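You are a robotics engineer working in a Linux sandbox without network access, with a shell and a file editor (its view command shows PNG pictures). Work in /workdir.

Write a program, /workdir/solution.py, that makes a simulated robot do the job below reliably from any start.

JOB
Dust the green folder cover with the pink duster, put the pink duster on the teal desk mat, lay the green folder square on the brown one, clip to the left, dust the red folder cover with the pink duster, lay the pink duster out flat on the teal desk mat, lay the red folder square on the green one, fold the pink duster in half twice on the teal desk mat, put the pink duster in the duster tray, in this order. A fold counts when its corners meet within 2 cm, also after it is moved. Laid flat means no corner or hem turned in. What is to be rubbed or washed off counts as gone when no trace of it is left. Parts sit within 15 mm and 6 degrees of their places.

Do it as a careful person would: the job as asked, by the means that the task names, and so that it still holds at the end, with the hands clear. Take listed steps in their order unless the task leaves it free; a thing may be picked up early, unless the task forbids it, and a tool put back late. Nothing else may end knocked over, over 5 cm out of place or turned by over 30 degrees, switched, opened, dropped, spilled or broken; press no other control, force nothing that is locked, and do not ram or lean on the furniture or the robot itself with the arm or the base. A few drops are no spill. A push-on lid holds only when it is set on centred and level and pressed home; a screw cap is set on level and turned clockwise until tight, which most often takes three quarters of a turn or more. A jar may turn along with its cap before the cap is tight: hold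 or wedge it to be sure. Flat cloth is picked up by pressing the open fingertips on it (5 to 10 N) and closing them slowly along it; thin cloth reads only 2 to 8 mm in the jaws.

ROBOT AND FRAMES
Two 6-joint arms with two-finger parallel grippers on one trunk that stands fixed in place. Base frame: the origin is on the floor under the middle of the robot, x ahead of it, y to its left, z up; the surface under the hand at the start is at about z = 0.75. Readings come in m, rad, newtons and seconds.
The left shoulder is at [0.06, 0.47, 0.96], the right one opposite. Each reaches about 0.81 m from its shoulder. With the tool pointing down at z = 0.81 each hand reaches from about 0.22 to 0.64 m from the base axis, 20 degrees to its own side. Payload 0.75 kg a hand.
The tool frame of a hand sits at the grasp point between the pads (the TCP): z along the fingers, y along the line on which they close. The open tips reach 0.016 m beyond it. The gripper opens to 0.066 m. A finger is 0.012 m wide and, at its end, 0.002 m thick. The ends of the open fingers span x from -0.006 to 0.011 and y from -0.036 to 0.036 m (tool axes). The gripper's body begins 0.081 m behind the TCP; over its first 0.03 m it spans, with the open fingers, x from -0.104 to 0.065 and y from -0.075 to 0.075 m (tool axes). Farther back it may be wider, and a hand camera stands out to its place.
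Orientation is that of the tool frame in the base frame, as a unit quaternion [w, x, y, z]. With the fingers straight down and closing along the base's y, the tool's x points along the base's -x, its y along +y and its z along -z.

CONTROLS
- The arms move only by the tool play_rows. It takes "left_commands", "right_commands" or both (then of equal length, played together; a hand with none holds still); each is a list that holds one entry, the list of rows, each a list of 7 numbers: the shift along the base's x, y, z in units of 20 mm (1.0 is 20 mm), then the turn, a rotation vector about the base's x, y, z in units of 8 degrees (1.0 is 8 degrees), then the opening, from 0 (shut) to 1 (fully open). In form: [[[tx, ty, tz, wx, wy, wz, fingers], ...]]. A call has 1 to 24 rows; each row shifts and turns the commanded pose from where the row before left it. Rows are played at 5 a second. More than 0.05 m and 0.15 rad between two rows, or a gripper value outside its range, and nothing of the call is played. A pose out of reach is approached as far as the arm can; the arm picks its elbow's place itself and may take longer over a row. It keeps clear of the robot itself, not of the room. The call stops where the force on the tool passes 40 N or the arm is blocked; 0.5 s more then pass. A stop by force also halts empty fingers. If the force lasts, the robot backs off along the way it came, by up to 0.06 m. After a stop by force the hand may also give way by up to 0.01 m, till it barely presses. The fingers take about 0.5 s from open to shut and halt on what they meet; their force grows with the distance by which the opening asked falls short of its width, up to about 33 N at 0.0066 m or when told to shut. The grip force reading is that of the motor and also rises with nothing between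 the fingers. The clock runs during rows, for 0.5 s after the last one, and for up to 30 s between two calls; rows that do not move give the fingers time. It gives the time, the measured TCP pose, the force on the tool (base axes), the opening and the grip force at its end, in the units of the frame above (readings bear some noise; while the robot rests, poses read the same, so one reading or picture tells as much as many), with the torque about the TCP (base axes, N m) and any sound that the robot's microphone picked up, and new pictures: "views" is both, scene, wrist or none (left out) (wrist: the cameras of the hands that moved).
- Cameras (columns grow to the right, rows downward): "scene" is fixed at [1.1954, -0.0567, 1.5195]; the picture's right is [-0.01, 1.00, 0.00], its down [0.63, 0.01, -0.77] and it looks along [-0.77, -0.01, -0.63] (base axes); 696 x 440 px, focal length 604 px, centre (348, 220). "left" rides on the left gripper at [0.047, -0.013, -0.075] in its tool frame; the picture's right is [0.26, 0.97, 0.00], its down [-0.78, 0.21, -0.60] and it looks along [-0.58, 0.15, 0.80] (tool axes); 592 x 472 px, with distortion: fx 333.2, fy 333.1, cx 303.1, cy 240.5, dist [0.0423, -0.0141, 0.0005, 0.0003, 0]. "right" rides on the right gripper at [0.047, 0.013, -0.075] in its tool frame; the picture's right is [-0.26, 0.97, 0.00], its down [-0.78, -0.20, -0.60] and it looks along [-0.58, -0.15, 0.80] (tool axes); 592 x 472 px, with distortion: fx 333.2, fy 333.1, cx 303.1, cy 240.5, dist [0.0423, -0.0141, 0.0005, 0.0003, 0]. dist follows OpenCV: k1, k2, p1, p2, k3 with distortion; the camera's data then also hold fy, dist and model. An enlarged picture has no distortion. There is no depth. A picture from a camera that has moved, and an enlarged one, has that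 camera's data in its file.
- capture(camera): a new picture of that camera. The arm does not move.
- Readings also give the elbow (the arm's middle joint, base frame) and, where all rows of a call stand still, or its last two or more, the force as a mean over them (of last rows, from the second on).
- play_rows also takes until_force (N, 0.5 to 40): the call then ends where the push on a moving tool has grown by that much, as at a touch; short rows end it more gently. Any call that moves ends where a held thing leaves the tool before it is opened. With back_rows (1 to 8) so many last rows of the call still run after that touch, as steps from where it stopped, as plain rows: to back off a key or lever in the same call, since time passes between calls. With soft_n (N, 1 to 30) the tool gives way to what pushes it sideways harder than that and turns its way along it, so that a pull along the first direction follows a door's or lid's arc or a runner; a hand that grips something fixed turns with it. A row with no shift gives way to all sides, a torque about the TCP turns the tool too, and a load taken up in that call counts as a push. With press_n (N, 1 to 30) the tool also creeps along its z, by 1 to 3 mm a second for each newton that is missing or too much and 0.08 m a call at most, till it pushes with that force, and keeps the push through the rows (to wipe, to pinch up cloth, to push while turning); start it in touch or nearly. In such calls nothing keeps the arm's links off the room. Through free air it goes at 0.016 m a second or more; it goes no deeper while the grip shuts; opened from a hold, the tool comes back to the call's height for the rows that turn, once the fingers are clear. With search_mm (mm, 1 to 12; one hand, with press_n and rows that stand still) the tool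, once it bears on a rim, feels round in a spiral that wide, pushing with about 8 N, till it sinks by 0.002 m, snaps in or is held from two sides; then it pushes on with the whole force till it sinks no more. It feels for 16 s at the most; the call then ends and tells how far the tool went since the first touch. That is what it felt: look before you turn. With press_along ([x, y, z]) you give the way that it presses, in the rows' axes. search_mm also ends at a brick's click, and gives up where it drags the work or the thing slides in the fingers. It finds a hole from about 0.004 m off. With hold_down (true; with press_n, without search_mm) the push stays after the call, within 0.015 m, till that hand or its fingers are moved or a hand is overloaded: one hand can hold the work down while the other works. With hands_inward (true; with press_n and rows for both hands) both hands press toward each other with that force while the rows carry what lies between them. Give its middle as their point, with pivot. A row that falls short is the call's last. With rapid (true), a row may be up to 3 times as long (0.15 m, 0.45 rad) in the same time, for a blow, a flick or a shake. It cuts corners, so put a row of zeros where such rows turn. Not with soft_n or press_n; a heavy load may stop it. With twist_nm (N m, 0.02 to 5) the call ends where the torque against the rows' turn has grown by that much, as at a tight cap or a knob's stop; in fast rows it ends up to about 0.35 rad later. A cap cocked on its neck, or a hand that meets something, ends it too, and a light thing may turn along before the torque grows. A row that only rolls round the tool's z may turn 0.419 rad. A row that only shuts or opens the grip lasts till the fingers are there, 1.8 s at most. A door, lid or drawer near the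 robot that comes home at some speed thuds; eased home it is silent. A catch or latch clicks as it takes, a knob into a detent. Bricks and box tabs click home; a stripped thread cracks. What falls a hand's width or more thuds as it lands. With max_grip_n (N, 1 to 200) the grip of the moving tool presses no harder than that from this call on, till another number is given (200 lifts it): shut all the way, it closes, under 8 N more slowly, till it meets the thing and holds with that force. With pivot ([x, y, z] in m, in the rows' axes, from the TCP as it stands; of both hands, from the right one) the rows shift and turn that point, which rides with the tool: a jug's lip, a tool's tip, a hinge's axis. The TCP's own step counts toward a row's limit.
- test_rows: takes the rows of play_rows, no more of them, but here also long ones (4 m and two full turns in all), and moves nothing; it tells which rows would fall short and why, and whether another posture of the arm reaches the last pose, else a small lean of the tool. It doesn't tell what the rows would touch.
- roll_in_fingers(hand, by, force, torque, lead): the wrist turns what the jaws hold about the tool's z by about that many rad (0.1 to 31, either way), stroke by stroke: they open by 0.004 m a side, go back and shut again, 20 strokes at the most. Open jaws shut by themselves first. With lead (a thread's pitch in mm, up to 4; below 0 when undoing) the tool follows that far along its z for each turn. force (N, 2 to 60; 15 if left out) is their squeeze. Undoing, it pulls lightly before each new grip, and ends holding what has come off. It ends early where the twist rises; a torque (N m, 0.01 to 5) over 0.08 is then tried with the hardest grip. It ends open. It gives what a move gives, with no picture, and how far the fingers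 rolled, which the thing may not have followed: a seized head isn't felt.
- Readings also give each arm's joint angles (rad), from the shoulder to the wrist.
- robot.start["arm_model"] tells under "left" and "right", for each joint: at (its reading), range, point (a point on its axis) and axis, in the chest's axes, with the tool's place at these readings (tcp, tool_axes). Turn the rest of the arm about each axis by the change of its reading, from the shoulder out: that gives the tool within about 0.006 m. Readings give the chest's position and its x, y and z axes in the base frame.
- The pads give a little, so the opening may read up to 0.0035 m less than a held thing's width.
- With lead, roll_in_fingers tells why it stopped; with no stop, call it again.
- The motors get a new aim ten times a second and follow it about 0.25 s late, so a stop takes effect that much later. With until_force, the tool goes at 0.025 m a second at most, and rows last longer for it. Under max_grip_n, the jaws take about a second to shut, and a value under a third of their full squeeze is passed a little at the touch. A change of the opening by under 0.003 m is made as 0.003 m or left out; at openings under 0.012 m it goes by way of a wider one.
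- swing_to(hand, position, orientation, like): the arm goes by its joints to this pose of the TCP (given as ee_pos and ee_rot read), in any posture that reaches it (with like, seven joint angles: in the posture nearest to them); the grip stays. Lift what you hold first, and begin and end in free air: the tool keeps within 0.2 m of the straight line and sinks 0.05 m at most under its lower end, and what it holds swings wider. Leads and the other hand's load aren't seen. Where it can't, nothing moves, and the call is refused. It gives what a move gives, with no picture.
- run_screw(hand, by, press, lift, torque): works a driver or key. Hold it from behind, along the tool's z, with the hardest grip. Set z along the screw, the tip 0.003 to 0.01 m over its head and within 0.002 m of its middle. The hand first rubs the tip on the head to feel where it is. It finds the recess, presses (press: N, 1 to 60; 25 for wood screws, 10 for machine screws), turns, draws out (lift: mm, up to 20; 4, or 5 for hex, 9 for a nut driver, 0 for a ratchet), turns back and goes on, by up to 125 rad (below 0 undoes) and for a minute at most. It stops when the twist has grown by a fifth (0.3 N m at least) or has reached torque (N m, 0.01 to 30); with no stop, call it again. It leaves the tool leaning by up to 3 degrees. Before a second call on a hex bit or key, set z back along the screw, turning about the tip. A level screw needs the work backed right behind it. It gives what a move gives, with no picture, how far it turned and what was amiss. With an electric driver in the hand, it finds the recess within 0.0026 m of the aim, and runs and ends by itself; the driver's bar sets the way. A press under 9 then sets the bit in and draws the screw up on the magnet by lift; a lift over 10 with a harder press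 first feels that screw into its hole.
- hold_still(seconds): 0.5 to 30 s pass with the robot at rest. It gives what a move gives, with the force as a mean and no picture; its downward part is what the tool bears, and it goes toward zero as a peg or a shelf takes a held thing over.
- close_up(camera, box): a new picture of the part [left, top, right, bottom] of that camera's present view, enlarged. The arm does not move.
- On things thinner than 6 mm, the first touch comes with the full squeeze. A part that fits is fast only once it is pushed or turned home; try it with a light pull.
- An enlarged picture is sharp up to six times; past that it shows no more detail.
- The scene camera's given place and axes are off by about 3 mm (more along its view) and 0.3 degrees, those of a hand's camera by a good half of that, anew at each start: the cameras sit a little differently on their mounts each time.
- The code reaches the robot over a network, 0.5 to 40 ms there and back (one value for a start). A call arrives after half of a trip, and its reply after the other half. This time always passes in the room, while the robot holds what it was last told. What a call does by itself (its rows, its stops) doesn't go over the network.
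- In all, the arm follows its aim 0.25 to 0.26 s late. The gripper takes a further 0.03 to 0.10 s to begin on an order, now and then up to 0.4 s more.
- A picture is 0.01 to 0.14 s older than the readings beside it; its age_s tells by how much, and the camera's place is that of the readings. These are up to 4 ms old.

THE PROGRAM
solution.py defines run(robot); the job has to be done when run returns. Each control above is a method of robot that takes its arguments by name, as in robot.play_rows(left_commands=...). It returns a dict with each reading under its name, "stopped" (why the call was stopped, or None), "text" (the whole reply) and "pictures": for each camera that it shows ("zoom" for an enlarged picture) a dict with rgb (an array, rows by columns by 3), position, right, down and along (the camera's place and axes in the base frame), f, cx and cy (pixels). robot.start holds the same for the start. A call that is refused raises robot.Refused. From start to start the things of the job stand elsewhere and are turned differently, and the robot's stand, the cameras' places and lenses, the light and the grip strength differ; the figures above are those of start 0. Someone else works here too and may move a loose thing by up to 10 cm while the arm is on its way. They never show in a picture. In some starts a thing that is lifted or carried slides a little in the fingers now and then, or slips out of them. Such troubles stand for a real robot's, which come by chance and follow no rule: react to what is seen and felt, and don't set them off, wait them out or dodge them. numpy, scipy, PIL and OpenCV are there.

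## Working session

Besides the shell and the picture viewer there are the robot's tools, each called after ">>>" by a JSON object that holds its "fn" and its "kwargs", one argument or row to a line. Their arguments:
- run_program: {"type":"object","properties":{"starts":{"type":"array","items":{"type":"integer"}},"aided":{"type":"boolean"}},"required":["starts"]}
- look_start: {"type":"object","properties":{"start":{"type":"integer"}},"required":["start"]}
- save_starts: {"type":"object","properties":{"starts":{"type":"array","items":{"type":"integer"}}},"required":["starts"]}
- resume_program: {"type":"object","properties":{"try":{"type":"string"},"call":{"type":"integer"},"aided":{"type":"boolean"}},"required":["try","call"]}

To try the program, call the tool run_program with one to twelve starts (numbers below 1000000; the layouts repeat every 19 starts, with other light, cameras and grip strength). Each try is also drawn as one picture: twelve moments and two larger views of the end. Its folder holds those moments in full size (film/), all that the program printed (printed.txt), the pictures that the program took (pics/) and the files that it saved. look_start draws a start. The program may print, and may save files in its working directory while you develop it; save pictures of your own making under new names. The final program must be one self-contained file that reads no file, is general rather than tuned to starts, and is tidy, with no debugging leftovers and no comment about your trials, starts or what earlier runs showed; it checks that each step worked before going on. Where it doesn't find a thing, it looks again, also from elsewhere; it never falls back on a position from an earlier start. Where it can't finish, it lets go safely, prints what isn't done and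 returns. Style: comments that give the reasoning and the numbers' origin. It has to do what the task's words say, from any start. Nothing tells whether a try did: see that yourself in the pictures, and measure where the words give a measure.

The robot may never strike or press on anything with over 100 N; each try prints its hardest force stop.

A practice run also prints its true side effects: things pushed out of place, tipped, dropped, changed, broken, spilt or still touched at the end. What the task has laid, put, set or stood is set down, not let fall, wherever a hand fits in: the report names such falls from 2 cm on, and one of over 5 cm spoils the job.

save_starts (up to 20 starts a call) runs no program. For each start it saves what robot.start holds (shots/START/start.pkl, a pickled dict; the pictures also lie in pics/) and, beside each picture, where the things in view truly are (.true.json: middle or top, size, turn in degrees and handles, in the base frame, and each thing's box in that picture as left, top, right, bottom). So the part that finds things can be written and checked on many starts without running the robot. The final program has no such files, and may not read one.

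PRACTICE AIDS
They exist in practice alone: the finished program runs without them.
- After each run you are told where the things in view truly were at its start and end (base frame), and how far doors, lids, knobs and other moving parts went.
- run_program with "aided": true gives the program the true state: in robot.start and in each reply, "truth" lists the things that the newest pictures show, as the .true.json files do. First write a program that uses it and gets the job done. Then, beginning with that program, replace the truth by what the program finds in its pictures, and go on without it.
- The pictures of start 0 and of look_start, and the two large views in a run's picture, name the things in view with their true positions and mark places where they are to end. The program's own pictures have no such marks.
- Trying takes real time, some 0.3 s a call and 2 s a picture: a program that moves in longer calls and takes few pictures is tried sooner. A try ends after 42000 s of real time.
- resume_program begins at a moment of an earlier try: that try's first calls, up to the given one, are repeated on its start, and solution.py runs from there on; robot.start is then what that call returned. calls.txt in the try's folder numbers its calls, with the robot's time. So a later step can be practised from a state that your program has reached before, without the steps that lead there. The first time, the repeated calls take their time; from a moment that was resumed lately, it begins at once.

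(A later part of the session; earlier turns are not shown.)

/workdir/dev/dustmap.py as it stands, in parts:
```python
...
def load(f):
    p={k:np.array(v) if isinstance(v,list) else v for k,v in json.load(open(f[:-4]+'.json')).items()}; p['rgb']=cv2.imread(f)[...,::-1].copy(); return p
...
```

```bash
cd /workdir; cat dev/t4.py | sed -n 1,129p; cat dev/t7.py | sed -n 1,70p; cat dev/lib.py dev/sheet.py dev/rel.py dev/fake.py
```

```text
KEYS={(444,249):0,(444,271):1,(463,272):2,(436,216):3,(386,151):4,(399,188):5,(411,171):6,(458,252):7,(439,227):8,(451,164):9,(385,102):10,(504,257):11,(481,257):12,(499,256):13,(402,167):14,(439,226):15,(424,273):16,(491,262):17,(459,271):18}
def setup(robot):
    global L,Rr,d,g,G,oc,C,RB
    RB=robot
    L,Rr=Hand(robot,LEFT),Hand(robot,RIGHT)
    d=truth(robot.start,'pink duster'); g=truth(robot.start,'green folder')
    G=np.array(g['centre']); G[2]=.813; oc=np.array(d['own_corners']); C=np.array(d['centre'])
    return KEYS[(int(round(G[0]*1000)),int(round(G[1]*1000)))]
def cloth(r,tag=''):
    t=[t for t in r['truth'] if t['name']=='pink duster']
    if t: print(tag,'cloth',np.round(np.array(t[0]['own_corners'])*1000).astype(int).tolist(),t[0]['lies_open'],t[0]['top_z'])
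    return t[0] if t else None
def things(r,*names):
    for t in r['truth']:
        if t['name'] in names and 'centre' in t: print('   ',t['name'],t['centre'],t.get('yaw'),t.get('tilt'),t.get('now'))
def park():
    play(L.path().to(vec(.3,.4,1.02),DOWN),Rr.path().to(vec(.3,-.4,1.02),DOWN))
def pinch2(oc,yaw,w,ins):
    A=oc[0]+vec(ins[0],-ins[1],0); B=oc[1]+vec(ins[0],ins[1],0); A[2]=B[2]=.757
    RA=pointing(-yaw); RBb=pointing(yaw)
    play(L.path().to(A+.08*Z,RA,w).to(A+.02*Z,step=.03).to(A-.008*Z,step=.012),Rr.path().to(B+.08*Z,RBb,w).to(B+.02*Z,step=.03).to(B-.008*Z,step=.012))
    zoom(RB,(A+B)/2,.2)
    play(L.path().to(grip=0),Rr.path().to(grip=0))
    zoom(RB,(A+B)/2,.2)
    return A,B
def expA():
    park()
    A,B=pinch2(oc,0,.05,(.025,.03))
    a,b=L.path(),Rr.path()
    in_step((a,A+vec(.05,0,.28),None),(b,B+vec(.05,0,.28),None)); play(a,b)
    cloth(zoom(RB,C+.12*Z,.35))
    off=vec(-.05,-.19,.09)
    pts=[G+vec(u,v,0) for u,v in [(.15,.06),(-.15,.06),(-.15,-.08),(.15,-.08),(.15,.06),(.15,-.01),(-.15,-.01)]]
    a,b=L.path(),Rr.path(); Rb=pointing(0,40,60)
    in_step((a,pts[0]+.2*Z,None),(b,pts[0]+off+.12*Z,Rb))
    in_step((a,pts[0]+.03*Z,None),(b,pts[0]+off,Rb))
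    in_step((a,pts[0]+.0*Z,DOWN),(b,pts[0]+off,Rb),step=.015)
    if play(a,b): return
    zoom(RB,G,.35)
    for p in pts[1:]:
        a,b=L.path(),Rr.path(); in_step((a,p,DOWN),(b,p+off,Rb),step=.035)
        if play(a,b): break
        things(zoom(RB,G,.35),'green folder')
    a,b=L.path(),Rr.path()
    in_step((a,L.aim+.22*Z,None),(b,Rr.aim+.13*Z,None))
    in_step((a,A+vec(.24,0,.27),DOWN),(b,B+vec(.24,0,.27),DOWN))
    play(a,b); cloth(zoom(RB,C+.12*Z,.35))
    a,b=L.path(),Rr.path()
    in_step((a,A+vec(.2,0,.2),DOWN),(b,B+vec(.2,0,.2),DOWN),step=.03)
    in_step((a,A+vec(.04,0,.02),DOWN),(b,B+vec(.04,0,.02),DOWN),step=.03)
    in_step((a,A+vec(0,0,.005),DOWN),(b,B+vec(0,0,.005),DOWN),step=.02)
    play(a,b); cloth(zoom(RB,C,.25))
    play(L.path().to(grip=.05).by(.08*Z),Rr.path().to(grip=.05).by(.08*Z))
    park(); cloth(zoom(RB,C,.25)); zoom(RB,G,.3)
def expB(yaw,w,ins):
    park()
    A,B=pinch2(oc,yaw,w,ins)
    A2=oc[3]+vec(-ins[0],-ins[1]+.006,0); B2=oc[2]+vec(-ins[0],ins[1],0); A2[2]=B2[2]=.765
    a,b=L.path(),Rr.path()
    in_step((a,(A+A2)/2+.11*Z,None),(b,(B+B2)/2+.11*Z,None),step=.03); play(a,b)
    cloth(zoom(RB,C,.25))
    a,b=L.path(),Rr.path()
    in_step((a,A2,None),(b,B2,None),step=.025); play(a,b)
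    cloth(zoom(RB,C,.25))
    play(L.path().to(grip=w),Rr.path().to(grip=w)); cloth(zoom(RB,C,.25))
    play(L.path().by(.08*Z).to(vec(.3,.3,1.)),Rr.path().by(.08*Z).to(vec(.3,-.4,1.)))
    t=cloth(zoom(RB,C,.25)); o=np.array(t['own_corners'])
    # second fold, right to left, outer finger on the mat
    P=vec((o[2,0]+C[0])/2+.015,min(o[1,1],o[2,1])+.015,.757); Q=vec(P[0],max(o[0,1],o[3,1])-.02,.772)
    play(Rr.path().to(P+.08*Z,DOWN,.05).to(P+.02*Z).to(P-.01*Z,step=.012)); Rr.to(grip=0)
    cloth(zoom(RB,C,.25))
    Rr.to((P+Q)/2+.12*Z,step=.03); cloth(zoom(RB,C,.25))
    Rr.to(Q,step=.025); cloth(zoom(RB,C,.25))
    play(Rr.path().to(grip=.05).by(.08*Z).to(vec(.3,-.3,1.))); cloth(zoom(RB,C,.25))
def expD():
    park()
    P=oc[0]*.5+oc[3]*.5+vec(0,-.03,0); P[2]=.757
    R=within_reach(LEFT,P+.02*Z,DOWN,Y)
    play(L.path().to(P+.08*Z,R,.05).to(P-.008*Z,step=.02)); L.to(grip=0)
    play(L.path().to(P+vec(-.05,-.05,.33))); cloth(zoom(RB,C+.12*Z,.35))
    play(L.path().to(P+vec(-.05,-.17,.27))); cloth(zoom(RB,C+.12*Z,.35))
    play(L.path().to(P+vec(0,-.04,.08),step=.03).to(P+vec(0,.02,.01),R,step=.03)); cloth(zoom(RB,C,.25))
    play(L.path().to(grip=.05).by(.08*Z).to(vec(.3,.3,1.))); cloth(zoom(RB,C,.25))
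def side_grip(theta,az=90):
    zt=vec(np.cos(np.radians(az))*np.cos(np.radians(theta)),np.sin(np.radians(az))*np.cos(np.radians(theta)),-np.sin(np.radians(theta)))
    xt=-unit(np.cross(zt,Z)); return np.array([xt,np.cross(zt,xt),zt]).T
def expC():
    names=('green folder','red folder','duster tray','green folder cover','brown folder','grey folder')
    park()
    P=G+vec(0,.1165+.028+.02,0); P[2]=.792
    play(L.path().to(P+.08*Z,pointing(90),.066).to(P,step=.02))
    things(zoom(RB,G,.3),*names)
    L.by(vec(0,-.06,0),step=.01); things(zoom(RB,G,.3),*names)
    play(L.path().by(vec(0,.03,0)).by(.1*Z).to(vec(.3,.4,1.02)))
    r=zoom(RB,G,.3); c=np.array(truth(r,'green folder')['centre']); R=side_grip(32)
    print(R)
    E=c+vec(.02,-.1165,0)
    T=E+R[:,2]*.028
    play(Rr.path().to(T+vec(0,-.07,.08),R,.066).to(T+vec(0,-.06,.008)).to(T+.008*Z,step=.01))
    things(zoom(RB,E,.2),*names); RB.capture(camera='right')
    Rr.to(grip=.035); things(zoom(RB,E,.2),*names)
    play(Rr.path().to(T+vec(0,.02,.11),grip=.0,step=.012)); things(zoom(RB,E,.3),*names)
    Rr.by(.06*Z,step=.02); things(zoom(RB,E,.3),*names); RB.capture(camera='right')
    Rr.to(rows=4)
    D=vec(.5,-.425-.1165+.04,.95)
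    Rr.to(D,step=.03); things(zoom(RB,D,.4),*names)
    Rr.to(D-.055*Z,step=.01); things(zoom(RB,D,.4),*names)
    Rr.to(vec(.5,-.425-.1165+.015,.80),grip=.04,step=.01); things(zoom(RB,D-.1*Z,.3),*names)
    Rr.to(vec(.5,-.425-.1165-.03,.80),grip=.06,step=.008); things(zoom(RB,D-.1*Z,.3),*names)
    Rr.by(vec(0,-.04,.08)); things(zoom(RB,D-.1*Z,.3),*names)
def expE():
    park()
    for x in (.3,.42,.56):
        P=vec(x,G[1],.813)
        play(L.path().to(P+.04*Z,DOWN,0).to(P+.006*Z,step=.01))
        for i in range(6): L.by(-.003*Z,rows=1)
        L.by(.06*Z)
    L.to(G+.1*Z)
    for off in [(0,-.25,0),(0,-.2,0),(0,-.16,0),(0,-.12,0),(0,-.08,0)]:
        for lean in (0,40):
            rows,_,_=Rr.rows([]);
            tip=G+.1*Z+vec(*off); Rt=within_reach(RIGHT,tip,pointing(0,lean,60))
            row=[*((tip-TIP*Rt[:,2]-(Rr.aim-TIP*Rr.aim_rot[:,2]))/.02),*(turn_between(Rr.aim_rot,Rt)/ROW_TURN),1]
            print(off,lean,RB.test_rows(right_commands=[[[float(x) for x in row]]])['text'][:200])
    L.to(G+.03*Z); Rr.to(vec(.4,-.3,.95))
    play(L.path().to(rows=15),Rr.path().to(rows=15),press_n=3)
def run(robot):
    s=setup(robot)
    {0:expA,2:lambda:expB(90,.035,(.02,.02)),7:lambda:expB(0,.035,(.015,.022)),15:lambda:expB(45,.035,(.02,.02)),8:expC,16:expD,3:expE}[s]()
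def setup(robot):
    global L,R,G,C,RB,oc
    RB=robot
    L,R=Hand(robot,LEFT),Hand(robot,RIGHT)
    d=truth(robot.start,'pink duster'); g=truth(robot.start,'green folder')
    G=np.array(g['centre']); G[2]=.813; oc=np.array(d['own_corners']); C=np.array(d['centre'])
    return KEYS[(int(round(G[0]*1000)),int(round(G[1]*1000)))]
def cloth(tag,c=None,r=.26):
    t=[t for t in zoom(RB,C if c is None else c,r)['truth'] if t['name']=='pink duster']
    if not t: note('##',tag,'not seen'); return None
    t=t[0]; o=np.array(t['own_corners']); note('##',tag,str(mm(o)).replace(', ',' '),t['lies_open'],t['top_z'])
    return o
def park():
    play(L.path().to(vec(.3,.4,1.02),DOWN),R.path().to(vec(.3,-.4,1.02),DOWN))

def descend(targets,**o):
    play(*[h.path().to(t+.15*Z,r,w).to(t+.11*Z,r,step=.025) for h,t,r,w in targets],views='wrist')
    play(*[h.path().to(t+.025*Z,r,step=.025) for h,t,r,w in targets],views='wrist')
    for h,t,r,w in targets: h.aim=h.tip-.003*Z
    play(*[h.path().to(t-.001*Z,r,step=.012) for h,t,r,w in targets],**o)
def pinch(make,press,least=.002,slow=False):
    todo=None
    for k in range(3):
        targets=[t for t in make() if todo is None or t[0] in todo]
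        descend(targets,views='wrist')
        hs=[t[0] for t in targets]
        play(*[h.path().to(rows=4).to(grip=0,rows=3 if slow else 1) for h in hs],press_n=press+2*k,views='wrist')
        play(*[h.path().by(.015*Z,step=.01) for h in hs]); cloth('after')
        todo=[h for h in hs if h.width<least]
        note('## widths',[round(h.width*1000,1) for h in hs])
        if not todo: return True
        play(*[h.path().to(grip=.04).by(.06*Z) for h in todo])
    return False
def lay(ends,back,n,drag,shift=np.zeros(3),tag=''):
    way=[(n+drag+.015,n+.025,1),(n+.015,n,.8),(.46*n+.015,.69*n,.4),(.18*n+.012,.37*n,.1),(.04*n+.008,.145*n,0),(0,0,0)]
    def go(pts,step):
        ps=[h.path() for h,_,_ in ends]
        for b,z,k in pts: in_step(*[(p,e+back*b+z*Z+shift*k,r) for p,(h,e,r) in zip(ps,ends)],step=step)
        return play(*ps)
    go([(way[0][0],n+.045,1)],.04); cloth('hang'+tag,ends[0][1]*.5+ends[-1][1]*.5+back*n+.08*Z,.3)
    go(way,.025); return cloth('laid'+tag)
def release(hs,w,**o):
    play(*[h.path().to(rows=2 if o else 1).to(grip=w) for h in hs],**o); play(*[h.path().by(.08*Z,step=.02) for h in hs])
RL,RR=pointing(-90),pointing(90)
def side_targets(a,b,s,w,off):
    left=unit((a-b)*vec(1,1,0)); ahead=np.cross(left,Z); yaw=np.degrees(np.arctan2(ahead[1],ahead[0]))
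    A=a+ahead*off-left*s; B=b+ahead*off+left*s; A[2]=B[2]=.759
    return [(L,A,within_reach(LEFT,A+.03*Z,pointing(yaw-90),ahead),w),(R,B,within_reach(RIGHT,B+.03*Z,pointing(yaw+90),ahead),w)]

def scoop(h,E,inward,lean,w,gap,slide,yaw):
    az=np.degrees(np.arctan2(inward[1],inward[0])); r=pointing(yaw,lean,az); th=np.radians(lean)
    T=E-gap*inward+w/2*(inward*np.cos(th)+Z*np.sin(th)); T[2]=.754+w/2*np.sin(th)
    descend([(h,T+.002*Z,r,w)],views='wrist')
    play(h.path().to(rows=4),press_n=2,press_along=[0,0,-1])
    d=w/4*np.sin(th)
    p=h.path()
    if slide: p.by(inward*slide,step=.008)
    play(p.by(-d*Z,grip=w/2,rows=2).by(-(d-.003)*Z,grip=0,rows=2).to(rows=3),views='wrist')
    cloth('scooped'); note('## widths',round(h.width*1000,1))
    return r
def full(kind,a,b):
    park(); s=.018
    for h,y,r in((L,.11,RL),(R,-.11,RR)):
        for x,z,rr in((-.1,.25,DOWN),(-.1,.12,DOWN),(-.1,.25,r),(.05,.2,r)): h.to(C+vec(x,y,z+.04),rr); h.to(C+vec(x,y,z),rr,views='wrist')
        park()
    w0=w1=.066
    def near():
        o=cloth('look'); return side_targets(o[0],o[1],s,w0,w0/2+.008)
    if not pinch(near,7): return 'pinch0'
    span=.297-2*s; n=.27-w0-.008
import pickle,json,glob,sys
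for part in ('m_kin','m_move','m_see'): exec(open(f'/workdir/dev/{part}.py').read())
np.set_printoptions(precision=1,suppress=True,linewidth=200)
def loadpic(f):
    p=json.load(open(f[:-4]+'.json')); p['rgb']=cv2.imread(f)[...,::-1].copy(); return p
def start_truth(s):
    seen={}
    for c in ['scene','left','right']:
        for t in json.load(open(f'/workdir/shots/{s}/pics/000_{c}.true.json'))['things']:
            if 'centre' in t: seen[t['name']]=t
    return seen
def tpose(t): return Pose(*t['centre'][:2],t['foot_top_z'][1],np.radians(t['yaw']+90))
def err(p,t): return np.r_[(p.middle-t.middle)[:2]*1000,np.degrees(p.yaw-t.yaw)]
def draw(im,view,pose,shape,col=(255,255,0)):
    for u,v in view.pixels(pose.middle+shape[0]@pose.axes.T): cv2.circle(im,(int(round(u)),int(round(v))),1,col,-1)
def sheet(ims,cols,f='/workdir/tmp/a.png',k=1):
    ims=[cv2.resize(np.ascontiguousarray(i).astype('u1'),None,fx=k,fy=k,interpolation=cv2.INTER_AREA) for i in ims]
    h=max(i.shape[0] for i in ims); w=max(i.shape[1] for i in ims); W=np.zeros((h*((len(ims)+cols-1)//cols),w*cols,3),'u1')
    for n,i in enumerate(ims): W[n//cols*h:n//cols*h+i.shape[0],n%cols*w:n%cols*w+i.shape[1]]=i if i.ndim==3 else i[...,None]
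    cv2.imwrite(f,W[...,::-1])
import sys,glob,os
from PIL import Image, ImageDraw
# usage: sheet.py run pattern cols width [first last]
run=sorted(glob.glob('runs/*'))[-1] if sys.argv[1]=='last' else 'runs/'+sys.argv[1]
fs=sorted(glob.glob(run+'/'+sys.argv[2])); cols=int(sys.argv[3]); w=int(sys.argv[4])
if len(sys.argv)>5:
    sel=sys.argv[5]
    if ':' in sel: fs=fs[slice(*[int(x) if x else None for x in sel.split(':')])]
    else: fs=[fs[int(i)] for i in sel.split(',')]
hh=int(w*440/696); W=Image.new('RGB',(w*cols,hh*((len(fs)+cols-1)//cols)))
for i,f in enumerate(fs):
    im=Image.open(f).convert('RGB'); k=min(w/im.width,hh/im.height); im=im.resize((int(im.width*k),int(im.height*k)),Image.LANCZOS); ImageDraw.Draw(im).text((3,3),os.path.basename(f),fill=(255,255,0))
    W.paste(im,((i%cols)*w,(i//cols)*hh))
W.save('tmp/a.png'); print(run,len(fs))
import sys,re,json,numpy as np
# per start: tag, corner 3 position, c0-c3, c1-c2, c2-c3 (xy, mm)
run=sys.argv[1]; keep=sys.argv[2].split(',')
for s in sys.argv[3:]:
    out=[]
    for l in open(f'/workdir/runs/{run}_start{s}/trace.txt'):
        m=re.match(r'## (\w+) (\[\[.*\]\]) ',l)
        if m and not m[1].startswith('gaps') and m[1] in keep:
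            o=np.array(json.loads(m[2].replace(' ',','))); f=lambda v:'%d,%d'%tuple(v[:2])
            out.append(f"{m[1]} 03:{f(o[0]-o[3])} 12:{f(o[1]-o[2])}"+(f" 23:{f(o[2]-o[3])}" if abs(o[2,1]-o[3,1])<120 else f" y3:{o[3,1]}")+(' z'+','.join(str(z-754) for z in o[:,2]) if m[1] in('test','fold2') else ''))
        elif l.startswith('## widths'): out.append('w'+l[10:].strip())
        elif l.startswith('# drift'): out.append('dr'+l[8]+l[l.index('['):].strip().replace(' ',''))
        if m and m[1] in('fold1','fold2'): out.append('\n   ')
    print('==',s,' | '.join(out))
# dry run of solution.py against a kinematic stand-in, only to catch coding errors and reach problems
import sys,pickle,json,os,glob,numpy as np
from scipy.spatial.transform import Rotation as Ro
sys.path.insert(0,'/workdir'); os.makedirs('/tmp/fake',exist_ok=True); os.chdir('/tmp/fake')
for f in glob.glob('*'): os.remove(f)
class Fake:
    class Refused(Exception): pass
    def __init__(s,n):
        s.start=pickle.load(open(f'/workdir/shots/{n}/start.pkl','rb')); s.start['truth']=sum([json.load(open(f'/workdir/shots/{n}/pics/000_{c}.true.json'))['things'] for c in('scene','left','right')],[])
        s.r=dict(s.start); s.r.update(stopped=None,text='')
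    def play_rows(s,left_commands=None,right_commands=None,**o):
        for h,c in(('left',left_commands),('right',right_commands)):
            if not c: continue
            assert 1<=len(c[0])<=24
            for row in c[0]:
                row=np.array(row); assert np.isfinite(row).all() and np.linalg.norm(row[:3])<=2.5 and np.linalg.norm(row[3:6])*np.radians(8)<=.15
                s.r[h+'_ee_pos']=list(s.r[h+'_ee_pos']+row[:3]*.02); q=np.array(s.r[h+'_ee_rot'])
                s.r[h+'_ee_rot']=list((Ro.from_rotvec(row[3:6]*np.radians(8))*Ro.from_quat(q[[1,2,3,0]])).as_quat()[[3,0,1,2]]); s.r[h+'_gripper_width']=max(row[6]*.066,.005)
        s.r['time_s']+=.5+.2*len((left_commands or right_commands)[0]); return dict(s.r)
    def capture(s,**k): return dict(s.r)
    def hold_still(s,**k): return dict(s.r)
    def close_up(s,**k): return dict(s.r,pictures={'zoom':s.start['pictures'][k['camera']]})
import solution
for n in sys.argv[1:]:
    f=Fake(int(n)); solution.run(f); print(n,'t',round(f.r['time_s']))
```

View /workdir/start0/pics/000_scene.png

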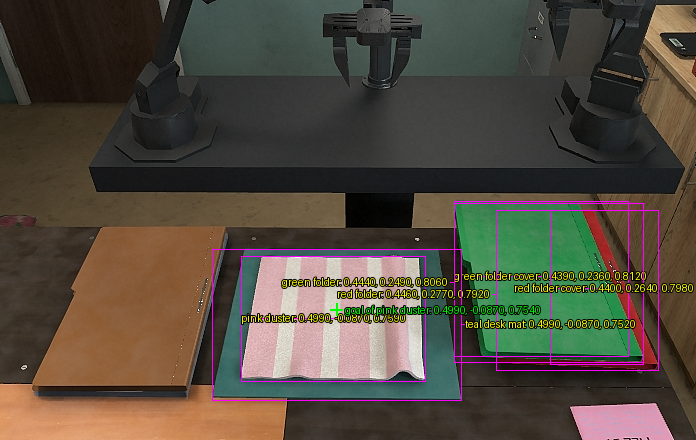

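```bash
cd /workdir; cat runs/011_start0/trace.txt | grep '^#' | cut -c1-150; ls runs/011_start0/pics | grep zoom.png | wc -l; python dev/sheet.py 011_start0 'pics/*zoom.png' 5 380
```

```text
## look [[365 58 758] [364 -234 757] [633 -233 757] [633 45 757]] 0.99 0.778
# cal left 84 [-2, 0, 2] [-0.1  1.1 -1.7]
# cal right 89 [-1, 6, 3] [-0.1 -2.1  1.2]
# off left [-2, 4, 2] [1.  0.3 0.1]
# off right [-1, -2, 3] [-0.3  0.4 -0. ]
## shut [[370 54 759] [370 -234 770] [624 -236 757] [631 48 757]] 0.98 0.775
# drift left [-2, -1, 4]
# drift right [2, -1, 3]
## after [[374 59 785] [373 -238 808] [619 -238 757] [626 53 757]] 0.95 0.808
## widths [2.4, 2.9]
## flipped [[610 44 817] [607 -252 841] [387 -253 761] [392 41 760]] 0.85 0.841
## over1 [[439 46 782] [439 -254 805] [387 -253 761] [391 41 761]] 0.57 0.805
## down1 [[410 47 778] [401 -248 784] [387 -253 761] [392 40 762]] 0.52 0.784
# off left [4, 0, 12]
# off right [2, -1, 8]
## fold1 [[398 48 766] [384 -247 766] [387 -253 760] [391 41 761]] 0.53 0.771
## gaps1 [7, 7, 5] [-3, 6, 6]
## look [[398 48 766] [384 -247 766] [387 -253 760] [391 41 761]] 0.53 0.771
# cal right 49 [0, -2, 0] [-2.2 -0.2 -0.5]
# off right [0, -2, 4] [-0.1 -0.  -0.2]
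## shut [[397 41 767] [403 -248 789] [405 -248 781] [391 41 761]] 0.49 0.789
# drift right [9, 7, 2]
## after [[397 41 767] [387 -242 796] [392 -242 790] [391 41 761]] 0.49 0.8
## widths [5.5]
## test [[397 41 767] [390 -216 842] [395 -217 837] [391 41 761]] 0.45 0.848
## strip [[397 41 767] [390 -216 842] [395 -217 837] [391 41 761]] 0.45 0.848
## over2 [[397 41 767] [395 20 801] [403 7 803] [391 41 760]] 0.27 0.834
## down2 [[397 41 766] [402 42 783] [404 25 787] [391 41 760]] 0.26 0.818
# off right [2, 2, 5]
## opened [[396 41 763] [402 48 774] [402 29 778] [391 41 757]] 0.26 0.799
## fold2 [[396 41 763] [402 48 774] [401 29 778] [391 41 757]] 0.26 0.799
## gaps2 [[-2, 1, -5], [5, 8, 6], [4, -11, 10], [-7, 1, -11]] 19
## look [[396 41 763] [402 48 774] [401 29 778] [391 41 757]] 0.26 0.799
# cal left 54 [0, 0, 1] [-0.9 -1.8 -0.2]
# off left [-1, 0, 3] [ 0.   0.  -0.3]
## shut [[410 38 776] [422 30 798] [419 24 790] [404 39 770]] 0.25 0.798
# drift left [9, -18, -3]
## after [[404 29 787] [416 25 808] [413 19 800] [399 36 777]] 0.24 0.808
## widths [8.4]
## test [[406 -6 845] [418 -11 867] [413 -17 858] [401 1 835]] 0.21 0.867
## hang [[407 -38 964] [414 -38 988] [410 -49 978] [406 -27 955]] 0.14 0.988
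## hang [[396 169 987] [407 164 1009] [401 156 998] [394 183 979]] 0.11 1.009
## laid [[398 321 836] [408 314 862] [404 308 852] [393 322 827]] 0.25 0.862
## end [[395 324 822] [406 340 831] [400 323 836] [388 323 818]] 0.27 0.852
## gaps3 [[-2, -4, -5], [9, 13, 4], [3, -5, 9], [-9, -5, -9]] 25
24
runs/011_start0 24
```

View /workdir/tmp/a.png

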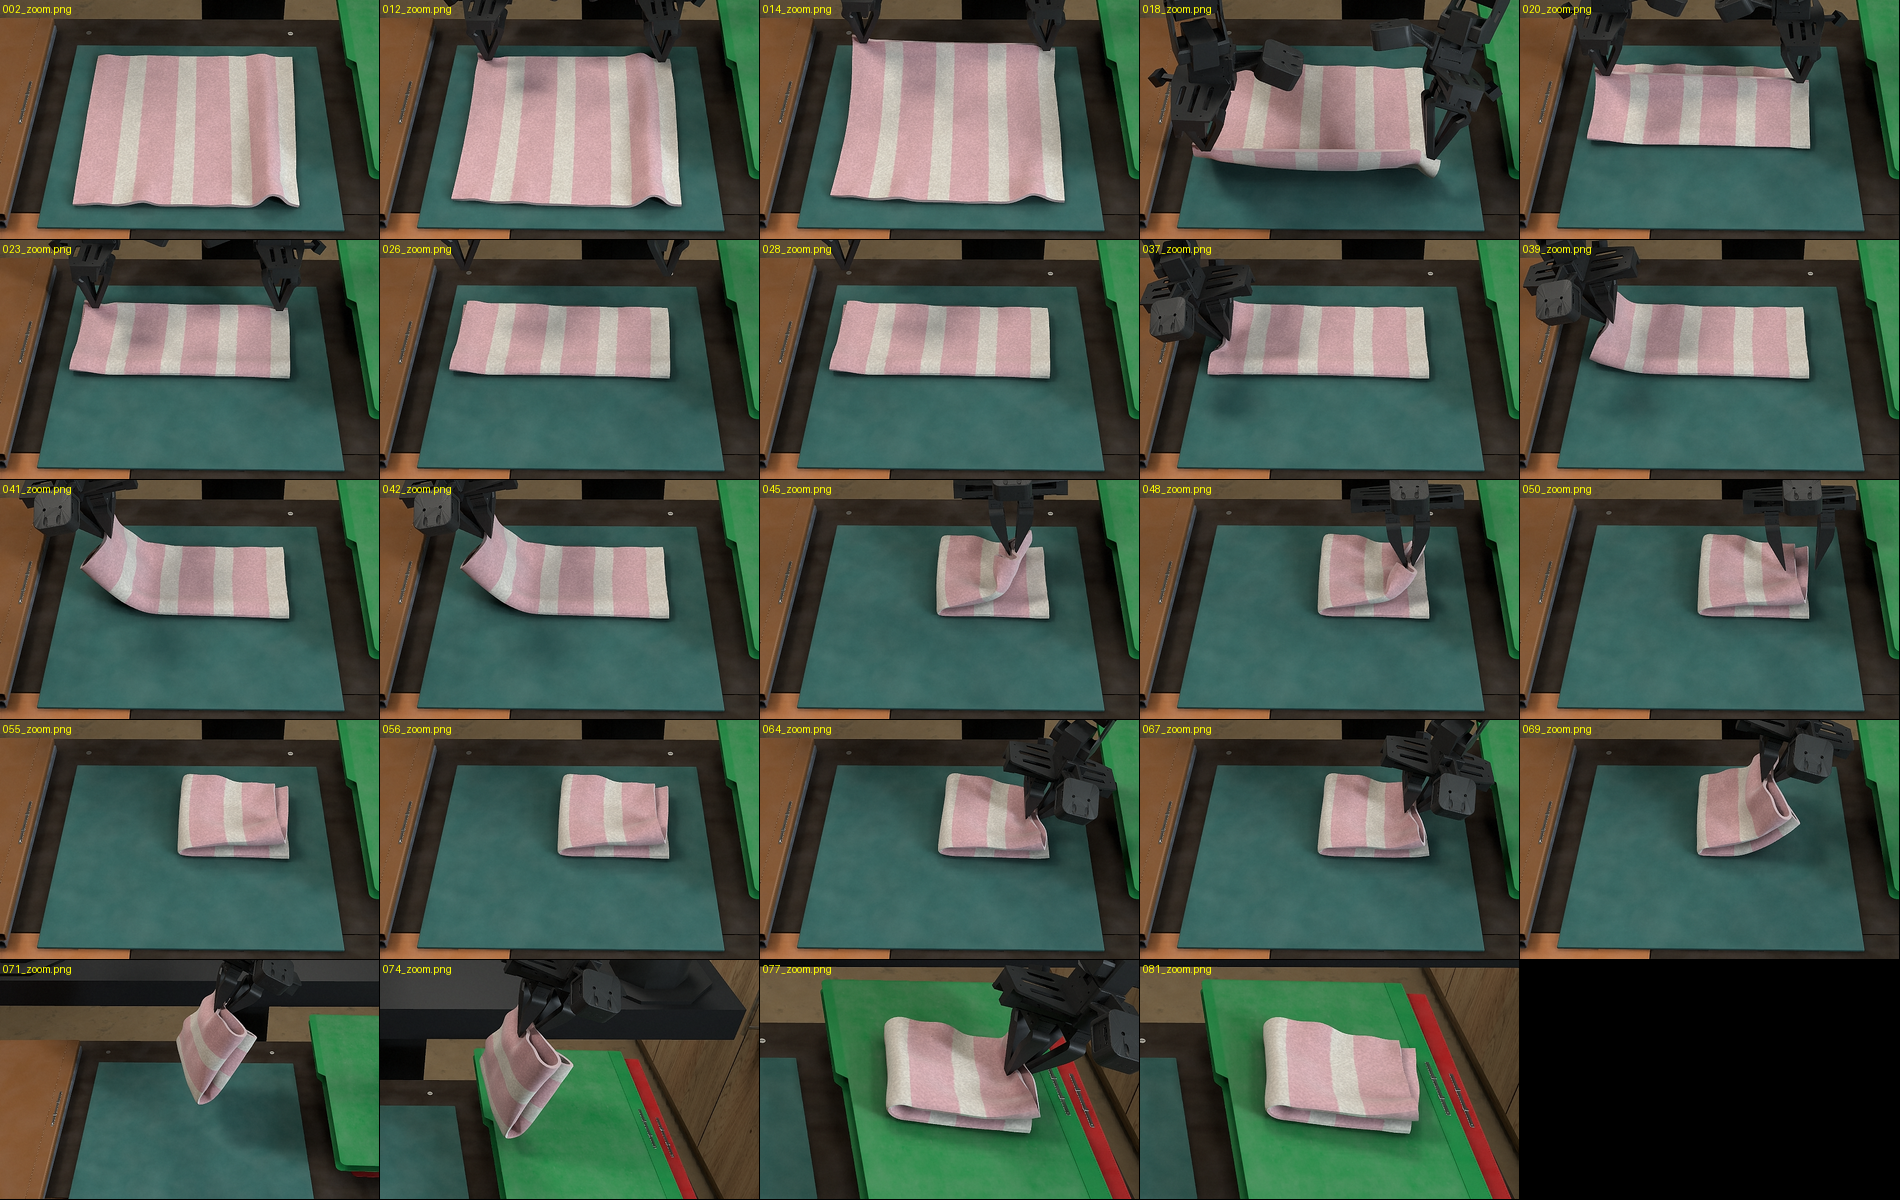

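```bash
cd /workdir; cat runs/011_start5/trace.txt | head -60 | cut -c1-170; python dev/sheet.py 011_start5 'pics/*zoom.png' 4 380 0:8
```

```text
park:472 t=2.2 l [300 398 1023] e=[0 -2 3] ln=1 F=[6 -2 4] w=66.0 g=0 
park:472 t=2.2 r [301 -399 1026] e=[1 1 6] ln=1 F=[7 3 3] w=66.0 g=0 
## look [[334 3 758] [337 -288 757] [606 -283 757] [602 -5 757]] 0.99 0.778
descend:485 t=6.2 l [341 -13 868] e=[0 4 1] ln=8 F=[1 -1 3] w=66.0 g=0 
descend:485 t=6.2 r [342 -269 877] e=[-1 -1 9] ln=7 F=[1 -1 3] w=66.0 g=0 
# cal left 83 [0, -5, 0] [ 0.1 -1.1  2. ]
# cal right 104 [2, -12, 2] [ 0.3  4.6 -3.6]
descend:488 t=7.5 l [338 -15 809] e=[-3 2 1] ln=8 F=[0 -1 3] w=32.2 g=0 
descend:488 t=7.5 r [342 -270 816] e=[-1 -2 9] ln=7 F=[1 1 3] w=32.2 g=0 
steer:482 t=8.9 l [343 -14 778] e=[-2 5 0] ln=9 F=[0 1 4] w=32.2 g=0 
steer:482 t=8.9 r [344 -268 780] e=[-1 -2 10] ln=9 F=[2 0 3] w=32.2 g=0 
steer:482 t=10.1 l [343 -16 763] e=[0 6 1] ln=9 F=[0 1 2] w=32.2 g=0 
steer:482 t=10.1 r [344 -268 761] e=[-1 -2 9] ln=9 F=[0 0 8] w=32.2 g=0 
# off left [2, 1, 5] [-0.   0.1 -0.2]
# off right [0, 0, 4] [ 0.  -0.2  0.2]
shut:499 t=11.8 l [342 -17 753] e=[-8 4 -9] ln=9 F=[-8 16 10] w=4.2 g=9 
shut:499 t=11.8 r [344 -267 760] e=[-8 -2 8] ln=9 F=[-10 -5 14] w=7.9 g=17 
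## shut [[340 2 755] [344 -287 757] [606 -284 757] [602 -5 757]] 0.98 0.778
# drift left [1, 0, -4]
# drift right [1, 1, 2]
pinch:507 t=13.3 l [347 -10 769] e=[-7 8 -29] ln=8 F=[2 -4 -5] w=2.8 g=5 
pinch:507 t=13.3 r [347 -271 802] e=[-9 -4 -3] ln=8 F=[-1 1 -7] w=2.4 g=33 
## after [[344 8 767] [347 -288 807] [598 -287 757] [602 -5 757]] 0.92 0.807
## widths [2.8, 2.4]
follow:516 t=16.9 l [344 -25 1036] e=[0 0 0] ln=17 F=[3 -6 3] w=0.0 g=26 stopped in row 12 (left hand): the held thing left the tool; the commanded pose is now the
follow:516 t=16.9 r [346 -286 1064] e=[0 0 0] ln=7 F=[-2 -1 -1] w=2.4 g=33 stopped in row 12 (left hand): the held thing left the tool; the commanded pose is now the
follow:516 t=20.8 l [582 -23 836] e=[-6 2 0] ln=39 F=[-6 5 2] w=0.0 g=26 
follow:516 t=20.8 r [581 -285 832] e=[-6 0 -4] ln=8 F=[-10 -3 1] w=2.4 g=33 
## flipped [[323 -315 786] [578 -297 835] [334 -303 781] [395 -232 757]] 0.32 0.835
follow:516 t=23.2 l [416 -22 808] e=[0 2 6] ln=10 F=[0 0 3] w=0.0 g=25 
follow:516 t=23.2 r [414 -289 797] e=[-2 -3 -5] ln=8 F=[8 4 -2] w=2.4 g=33 
## over1 [[311 -307 775] [413 -305 801] [324 -296 771] [394 -232 757]] 0.26 0.809
steer:482 t=26.8 l [470 -172 767] e=[-2 10 -5] ln=57 F=[-9 15 5] w=0.0 g=26 
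steer:482 t=26.8 r [289 -347 790] e=[5 2 7] ln=11 F=[6 4 3] w=2.4 g=33 
steer:482 t=27.8 l [472 -176 773] e=[0 0 0] ln=59 F=[-1 -1 3] w=0.0 g=26 left hand out of reach approached as far as the arm can: row 2 (row 2: joint 2 at its end (1 is a
steer:482 t=27.8 r [288 -345 784] e=[0 0 0] ln=11 F=[2 5 12] w=2.4 g=33 left hand out of reach approached as far as the arm can: row 2 (row 2: joint 2 at its end (1 is at
## down1 [[266 -270 753] [289 -362 794] [285 -268 754] [387 -252 770]] 0.22 0.833
# off left [0, 4, 6]
# off right [5, 8, 17]
fold1:538 t=30.4 l [455 -176 843] e=[-1 0 -20] ln=58 F=[8 -15 -6] w=66.0 g=0 
fold1:538 t=30.4 r [261 -356 862] e=[-11 -11 -12] ln=9 F=[0 0 -6] w=65.6 g=0 
## fold1 [[269 -270 756] [286 -357 780] [286 -268 758] [390 -252 762]] 0.22 0.83
## gaps1 [-121, -18, -6] [0, -89, 22]
park:472 t=34.5 l [299 394 1025] e=[-1 -6 5] ln=1 F=[-1 -1 -4] w=66.0 g=0 
## look [[269 -270 756] [286 -357 780] [286 -268 758] [390 -252 762]] 0.22 0.83
descend:485 t=39.7 r [325 -350 866] e=[-7 -7 -5] ln=16 F=[1 1 4] w=65.6 g=0 
# cal right 4 [-1, -4, 0] [-0.3  0.1  0.1]
descend:488 t=40.9 r [325 -351 806] e=[-7 -7 -6] ln=16 F=[1 0 4] w=35.6 g=0 
steer:482 t=42.0 r [327 -347 781] e=[-11 -11 -8] ln=15 F=[-4 -3 4] w=35.6 g=0 
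steer:482 t=43.4 r [333 -342 767] e=[-10 -9 -6] ln=15 F=[-4 -2 7] w=35.4 g=0 
# off right [1, 2, 6] [-0.2 -0.   0.7]
shut:499 t=45.2 r [339 -337 762] e=[-12 -14 -12] ln=15 F=[-15 -12 22] w=5.8 g=13 
## shut [[268 -265 753] [302 -340 767] [285 -266 756] [398 -253 757]] 0.2 0.823
# drift right [7, 7, 1]
pinch:507 t=46.4 r [335 -337 788] e=[-11 -9 -19] ln=15 F=[2 2 -6] w=3.8 g=33 
## after [[269 -265 759] [300 -337 761] [286 -266 761] [400 -253 757]] 0.21 0.825
## widths [3.8]
both:546 t=47.7 r [335 -310 836] e=[-12 -13 -21] ln=14 F=[0 -1 -5] w=3.8 g=33 
## test [[269 -262 761] [301 -310 804] [287 -263 761] [400 -253 756]] 0.2 0.843
both:548 t=49.2 r [339 -334 795] e=[-8 -7 -12] ln=15 F=[1 1 2] w=3.8 g=33 
runs/011_start5 8
```

View /workdir/tmp/a.png

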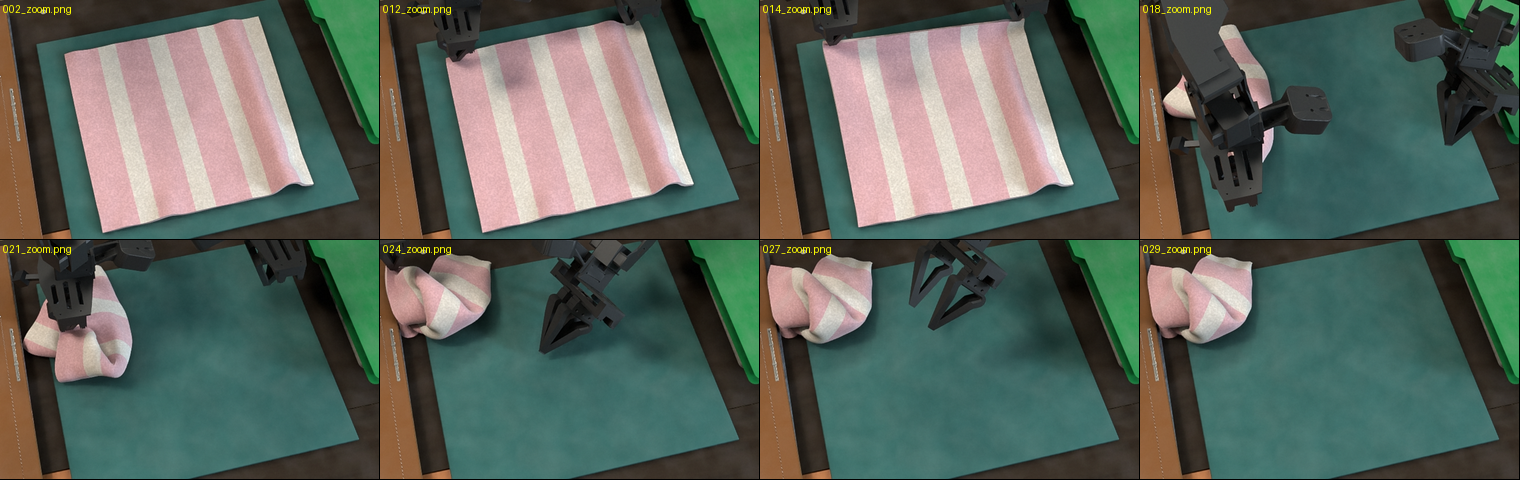

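```bash
cd /workdir; grep -l "left the tool" runs/*/trace.txt runs/*/printed.txt 2>/dev/null; grep -h "left the tool" runs/*/trace.txt | cut -c1-130; ls runs/011_start5; python - <<'E'
import pickle,glob
for f in sorted(glob.glob('runs/*/log.pkl')):
    L=pickle.load(open(f,'rb'))
    out=[]
    for e in L:
        try: s,aim,ar,l,o=e
        except: continue
        w=l[s+'_gripper_width']; g=l[s+'_grasp_force']
        if .0015<w<.02 and g<20 and not o.get('press_n'): out.append((s[0],round(l['time_s']),round(w*1000,1),round(g)))
    if out: print(f,out)
E
```

```text
runs/008_start0/trace.txt
runs/008_start13/trace.txt
runs/008_start4/trace.txt
runs/008_start6/trace.txt
runs/010_start8/trace.txt
runs/011_start5/trace.txt
runs/006_start7/printed.txt
go:432 t=34.6 l [642 73 975] e=[0 0 0] ln=43 F=[-9 7 -3] w=3.7 g=33 stopped in row 8 (right hand): the held thing left the tool; t
go:432 t=34.6 r [638 -187 988] e=[0 0 0] ln=31 F=[5 2 1] w=0.0 g=0 stopped in row 8 (right hand): the held thing left the tool; th
go:432 t=35.5 l [692 65 990] e=[0 0 0] ln=61 F=[5 -3 1] w=3.2 g=7 stopped in row 9 (right hand): the held thing left the tool; the
go:432 t=35.5 r [691 -189 988] e=[0 0 0] ln=42 F=[2 1 2] w=0.4 g=0 stopped in row 9 (right hand): the held thing left the tool; th
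go:432 t=19.5 l [338 -48 760] e=[0 0 0] ln=1 F=[4 -9 0] w=0.0 g=24 stopped in row 19 (left hand): the held thing left the tool; th
go:432 t=19.5 r [333 -307 761] e=[0 0 0] ln=2 F=[-2 0 1] w=3.2 g=31 stopped in row 19 (left hand): the held thing left the tool; t
pinch:420 t=45.8 l [465 -80 759] e=[0 0 0] ln=37 F=[-10 10 8] w=8.0 g=0 stopped in row 7 (right hand): the held thing left the too
pinch:420 t=45.8 r [434 -320 758] e=[0 0 0] ln=0 F=[-7 -4 12] w=10.9 g=0 stopped in row 7 (right hand): the held thing left the to
pinch:421 t=16.3 l [349 -69 761] e=[0 0 0] ln=6 F=[-8 14 1] w=3.4 g=32 stopped in row 2 (right hand): the held thing left the tool
pinch:421 t=16.3 r [347 -325 763] e=[0 0 0] ln=3 F=[3 2 -1] w=0.0 g=25 stopped in row 2 (right hand): the held thing left the tool
pinch:420 t=106.4 r [394 -169 762] e=[0 0 0] ln=0 F=[-2 0 9] w=16.7 g=4 stopped in row 6 (right hand): the held thing left the too
shut:499 t=11.6 l [367 37 757] e=[0 0 0] ln=10 F=[0 0 6] w=15.3 g=3 stopped in row 4 (right hand): the held thing left the tool; t
shut:499 t=11.6 r [365 -213 758] e=[0 0 0] ln=9 F=[-2 -1 12] w=15.1 g=3 stopped in row 4 (right hand): the held thing left the too
follow:516 t=16.9 l [344 -25 1036] e=[0 0 0] ln=17 F=[3 -6 3] w=0.0 g=26 stopped in row 12 (left hand): the held thing left the to
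follow:516 t=16.9 r [346 -286 1064] e=[0 0 0] ln=7 F=[-2 -1 -1] w=2.4 g=33 stopped in row 12 (left hand): the held thing left the 
calls.txt
film
film.png
log.pkl
pics
printed.txt
solution.py
trace.txtTraceback (most recent call last):
  File "<stdin>", line 8, in <module>
KeyError: 'right_gripper_width'
```

```bash
cd /workdir; python dev/sheet.py 011_start2 'pics/*zoom.png' 6 316; grep '^#' runs/011_start2/trace.txt | cut -c1-110 | tail -42
```

```text
runs/011_start2 32
## look [[376 30 777] [376 -259 765] [376 -264 758] [363 20 757]] 0.51 0.781
# cal right 52 [0, 1, 0] [-0.2 -0.3 -0.1]
# off right [0, -1, 3] [ 0.1  0.1 -0.4]
## shut [[380 29 779] [378 -261 765] [376 -263 760] [363 22 757]] 0.5 0.782
# drift right [1, -6, -4]
## after [[380 19 783] [378 -263 785] [376 -263 759] [363 22 757]] 0.47 0.797
## widths [2.5]
## test [[380 19 783] [379 -241 826] [377 -263 759] [363 22 757]] 0.46 0.84
## look [[380 19 783] [383 -269 759] [377 -263 759] [363 22 757]] 0.49 0.783
# off right [-1, -1, 2] [-0.1  0.6 -0.2]
## shut [[381 17 785] [385 -273 761] [377 -262 758] [363 23 757]] 0.49 0.785
# drift right [2, -2, -5]
## after [[379 13 785] [386 -268 786] [377 -262 759] [363 23 757]] 0.47 0.796
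## widths [2.5]
## test [[379 13 784] [388 -245 832] [377 -262 759] [363 23 757]] 0.46 0.843
## look [[379 13 784] [390 -273 757] [375 -262 760] [363 23 757]] 0.49 0.784
# off right [-1, -2, 5] [-0.2  0.3 -0.4]
## shut [[380 9 786] [414 -274 762] [388 -263 759] [365 24 757]] 0.47 0.791
# drift right [12, 10, 2]
## after [[380 9 786] [406 -269 769] [389 -263 757] [365 24 757]] 0.47 0.793
## widths [4.2]
## test [[380 9 786] [393 -226 828] [386 -238 810] [365 24 757]] 0.42 0.837
## strip [[380 9 786] [393 -227 828] [386 -238 810] [365 24 757]] 0.42 0.837
## over2 [[379 10 784] [375 -18 813] [366 -25 796] [365 24 757]] 0.26 0.841
## down2 [[381 11 783] [380 1 806] [372 -16 801] [365 24 757]] 0.25 0.832
# off right [0, 0, -12]
## opened [[381 12 783] [387 13 801] [372 -12 797] [365 25 757]] 0.25 0.802
## fold2 [[380 12 782] [389 18 796] [373 -11 797] [365 25 757]] 0.25 0.802
## gaps2 [[3, 1, -1], [12, 7, 13], [-4, -22, 14], [-12, 14, -26]] 37
## look [[380 12 782] [389 18 796] [373 -11 797] [365 25 757]] 0.25 0.802
# cal left 50 [0, -4, 0] [-0.2 -0.   0.1]
# off left [-1, 0, 5] [-0.1  0.2  0.1]
## shut [[401 -5 782] [417 3 786] [395 -7 787] [376 25 760]] 0.25 0.797
# drift left [11, -21, -4]
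## after [[400 -4 786] [416 3 790] [392 -8 790] [375 25 760]] 0.25 0.798
## widths [9.2]
## test [[403 -39 846] [413 -34 857] [389 -54 847] [379 -6 824]] 0.2 0.857
## hang [[402 -70 970] [411 -61 981] [312 -117 824] [380 -44 943]] 0.13 0.981
## hang [[442 194 976] [454 199 988] [348 150 820] [420 227 952]] 0.15 0.988
## laid [[436 330 842] [448 335 854] [350 177 816] [405 354 816]] 0.32 0.857
## end [[429 345 834] [443 355 846] [350 179 816] [392 355 819]] 0.34 0.858
## gaps3 [[26, 36, 5], [40, 46, 17], [-53, -130, -13], [-11, 46, -10]] 199
```

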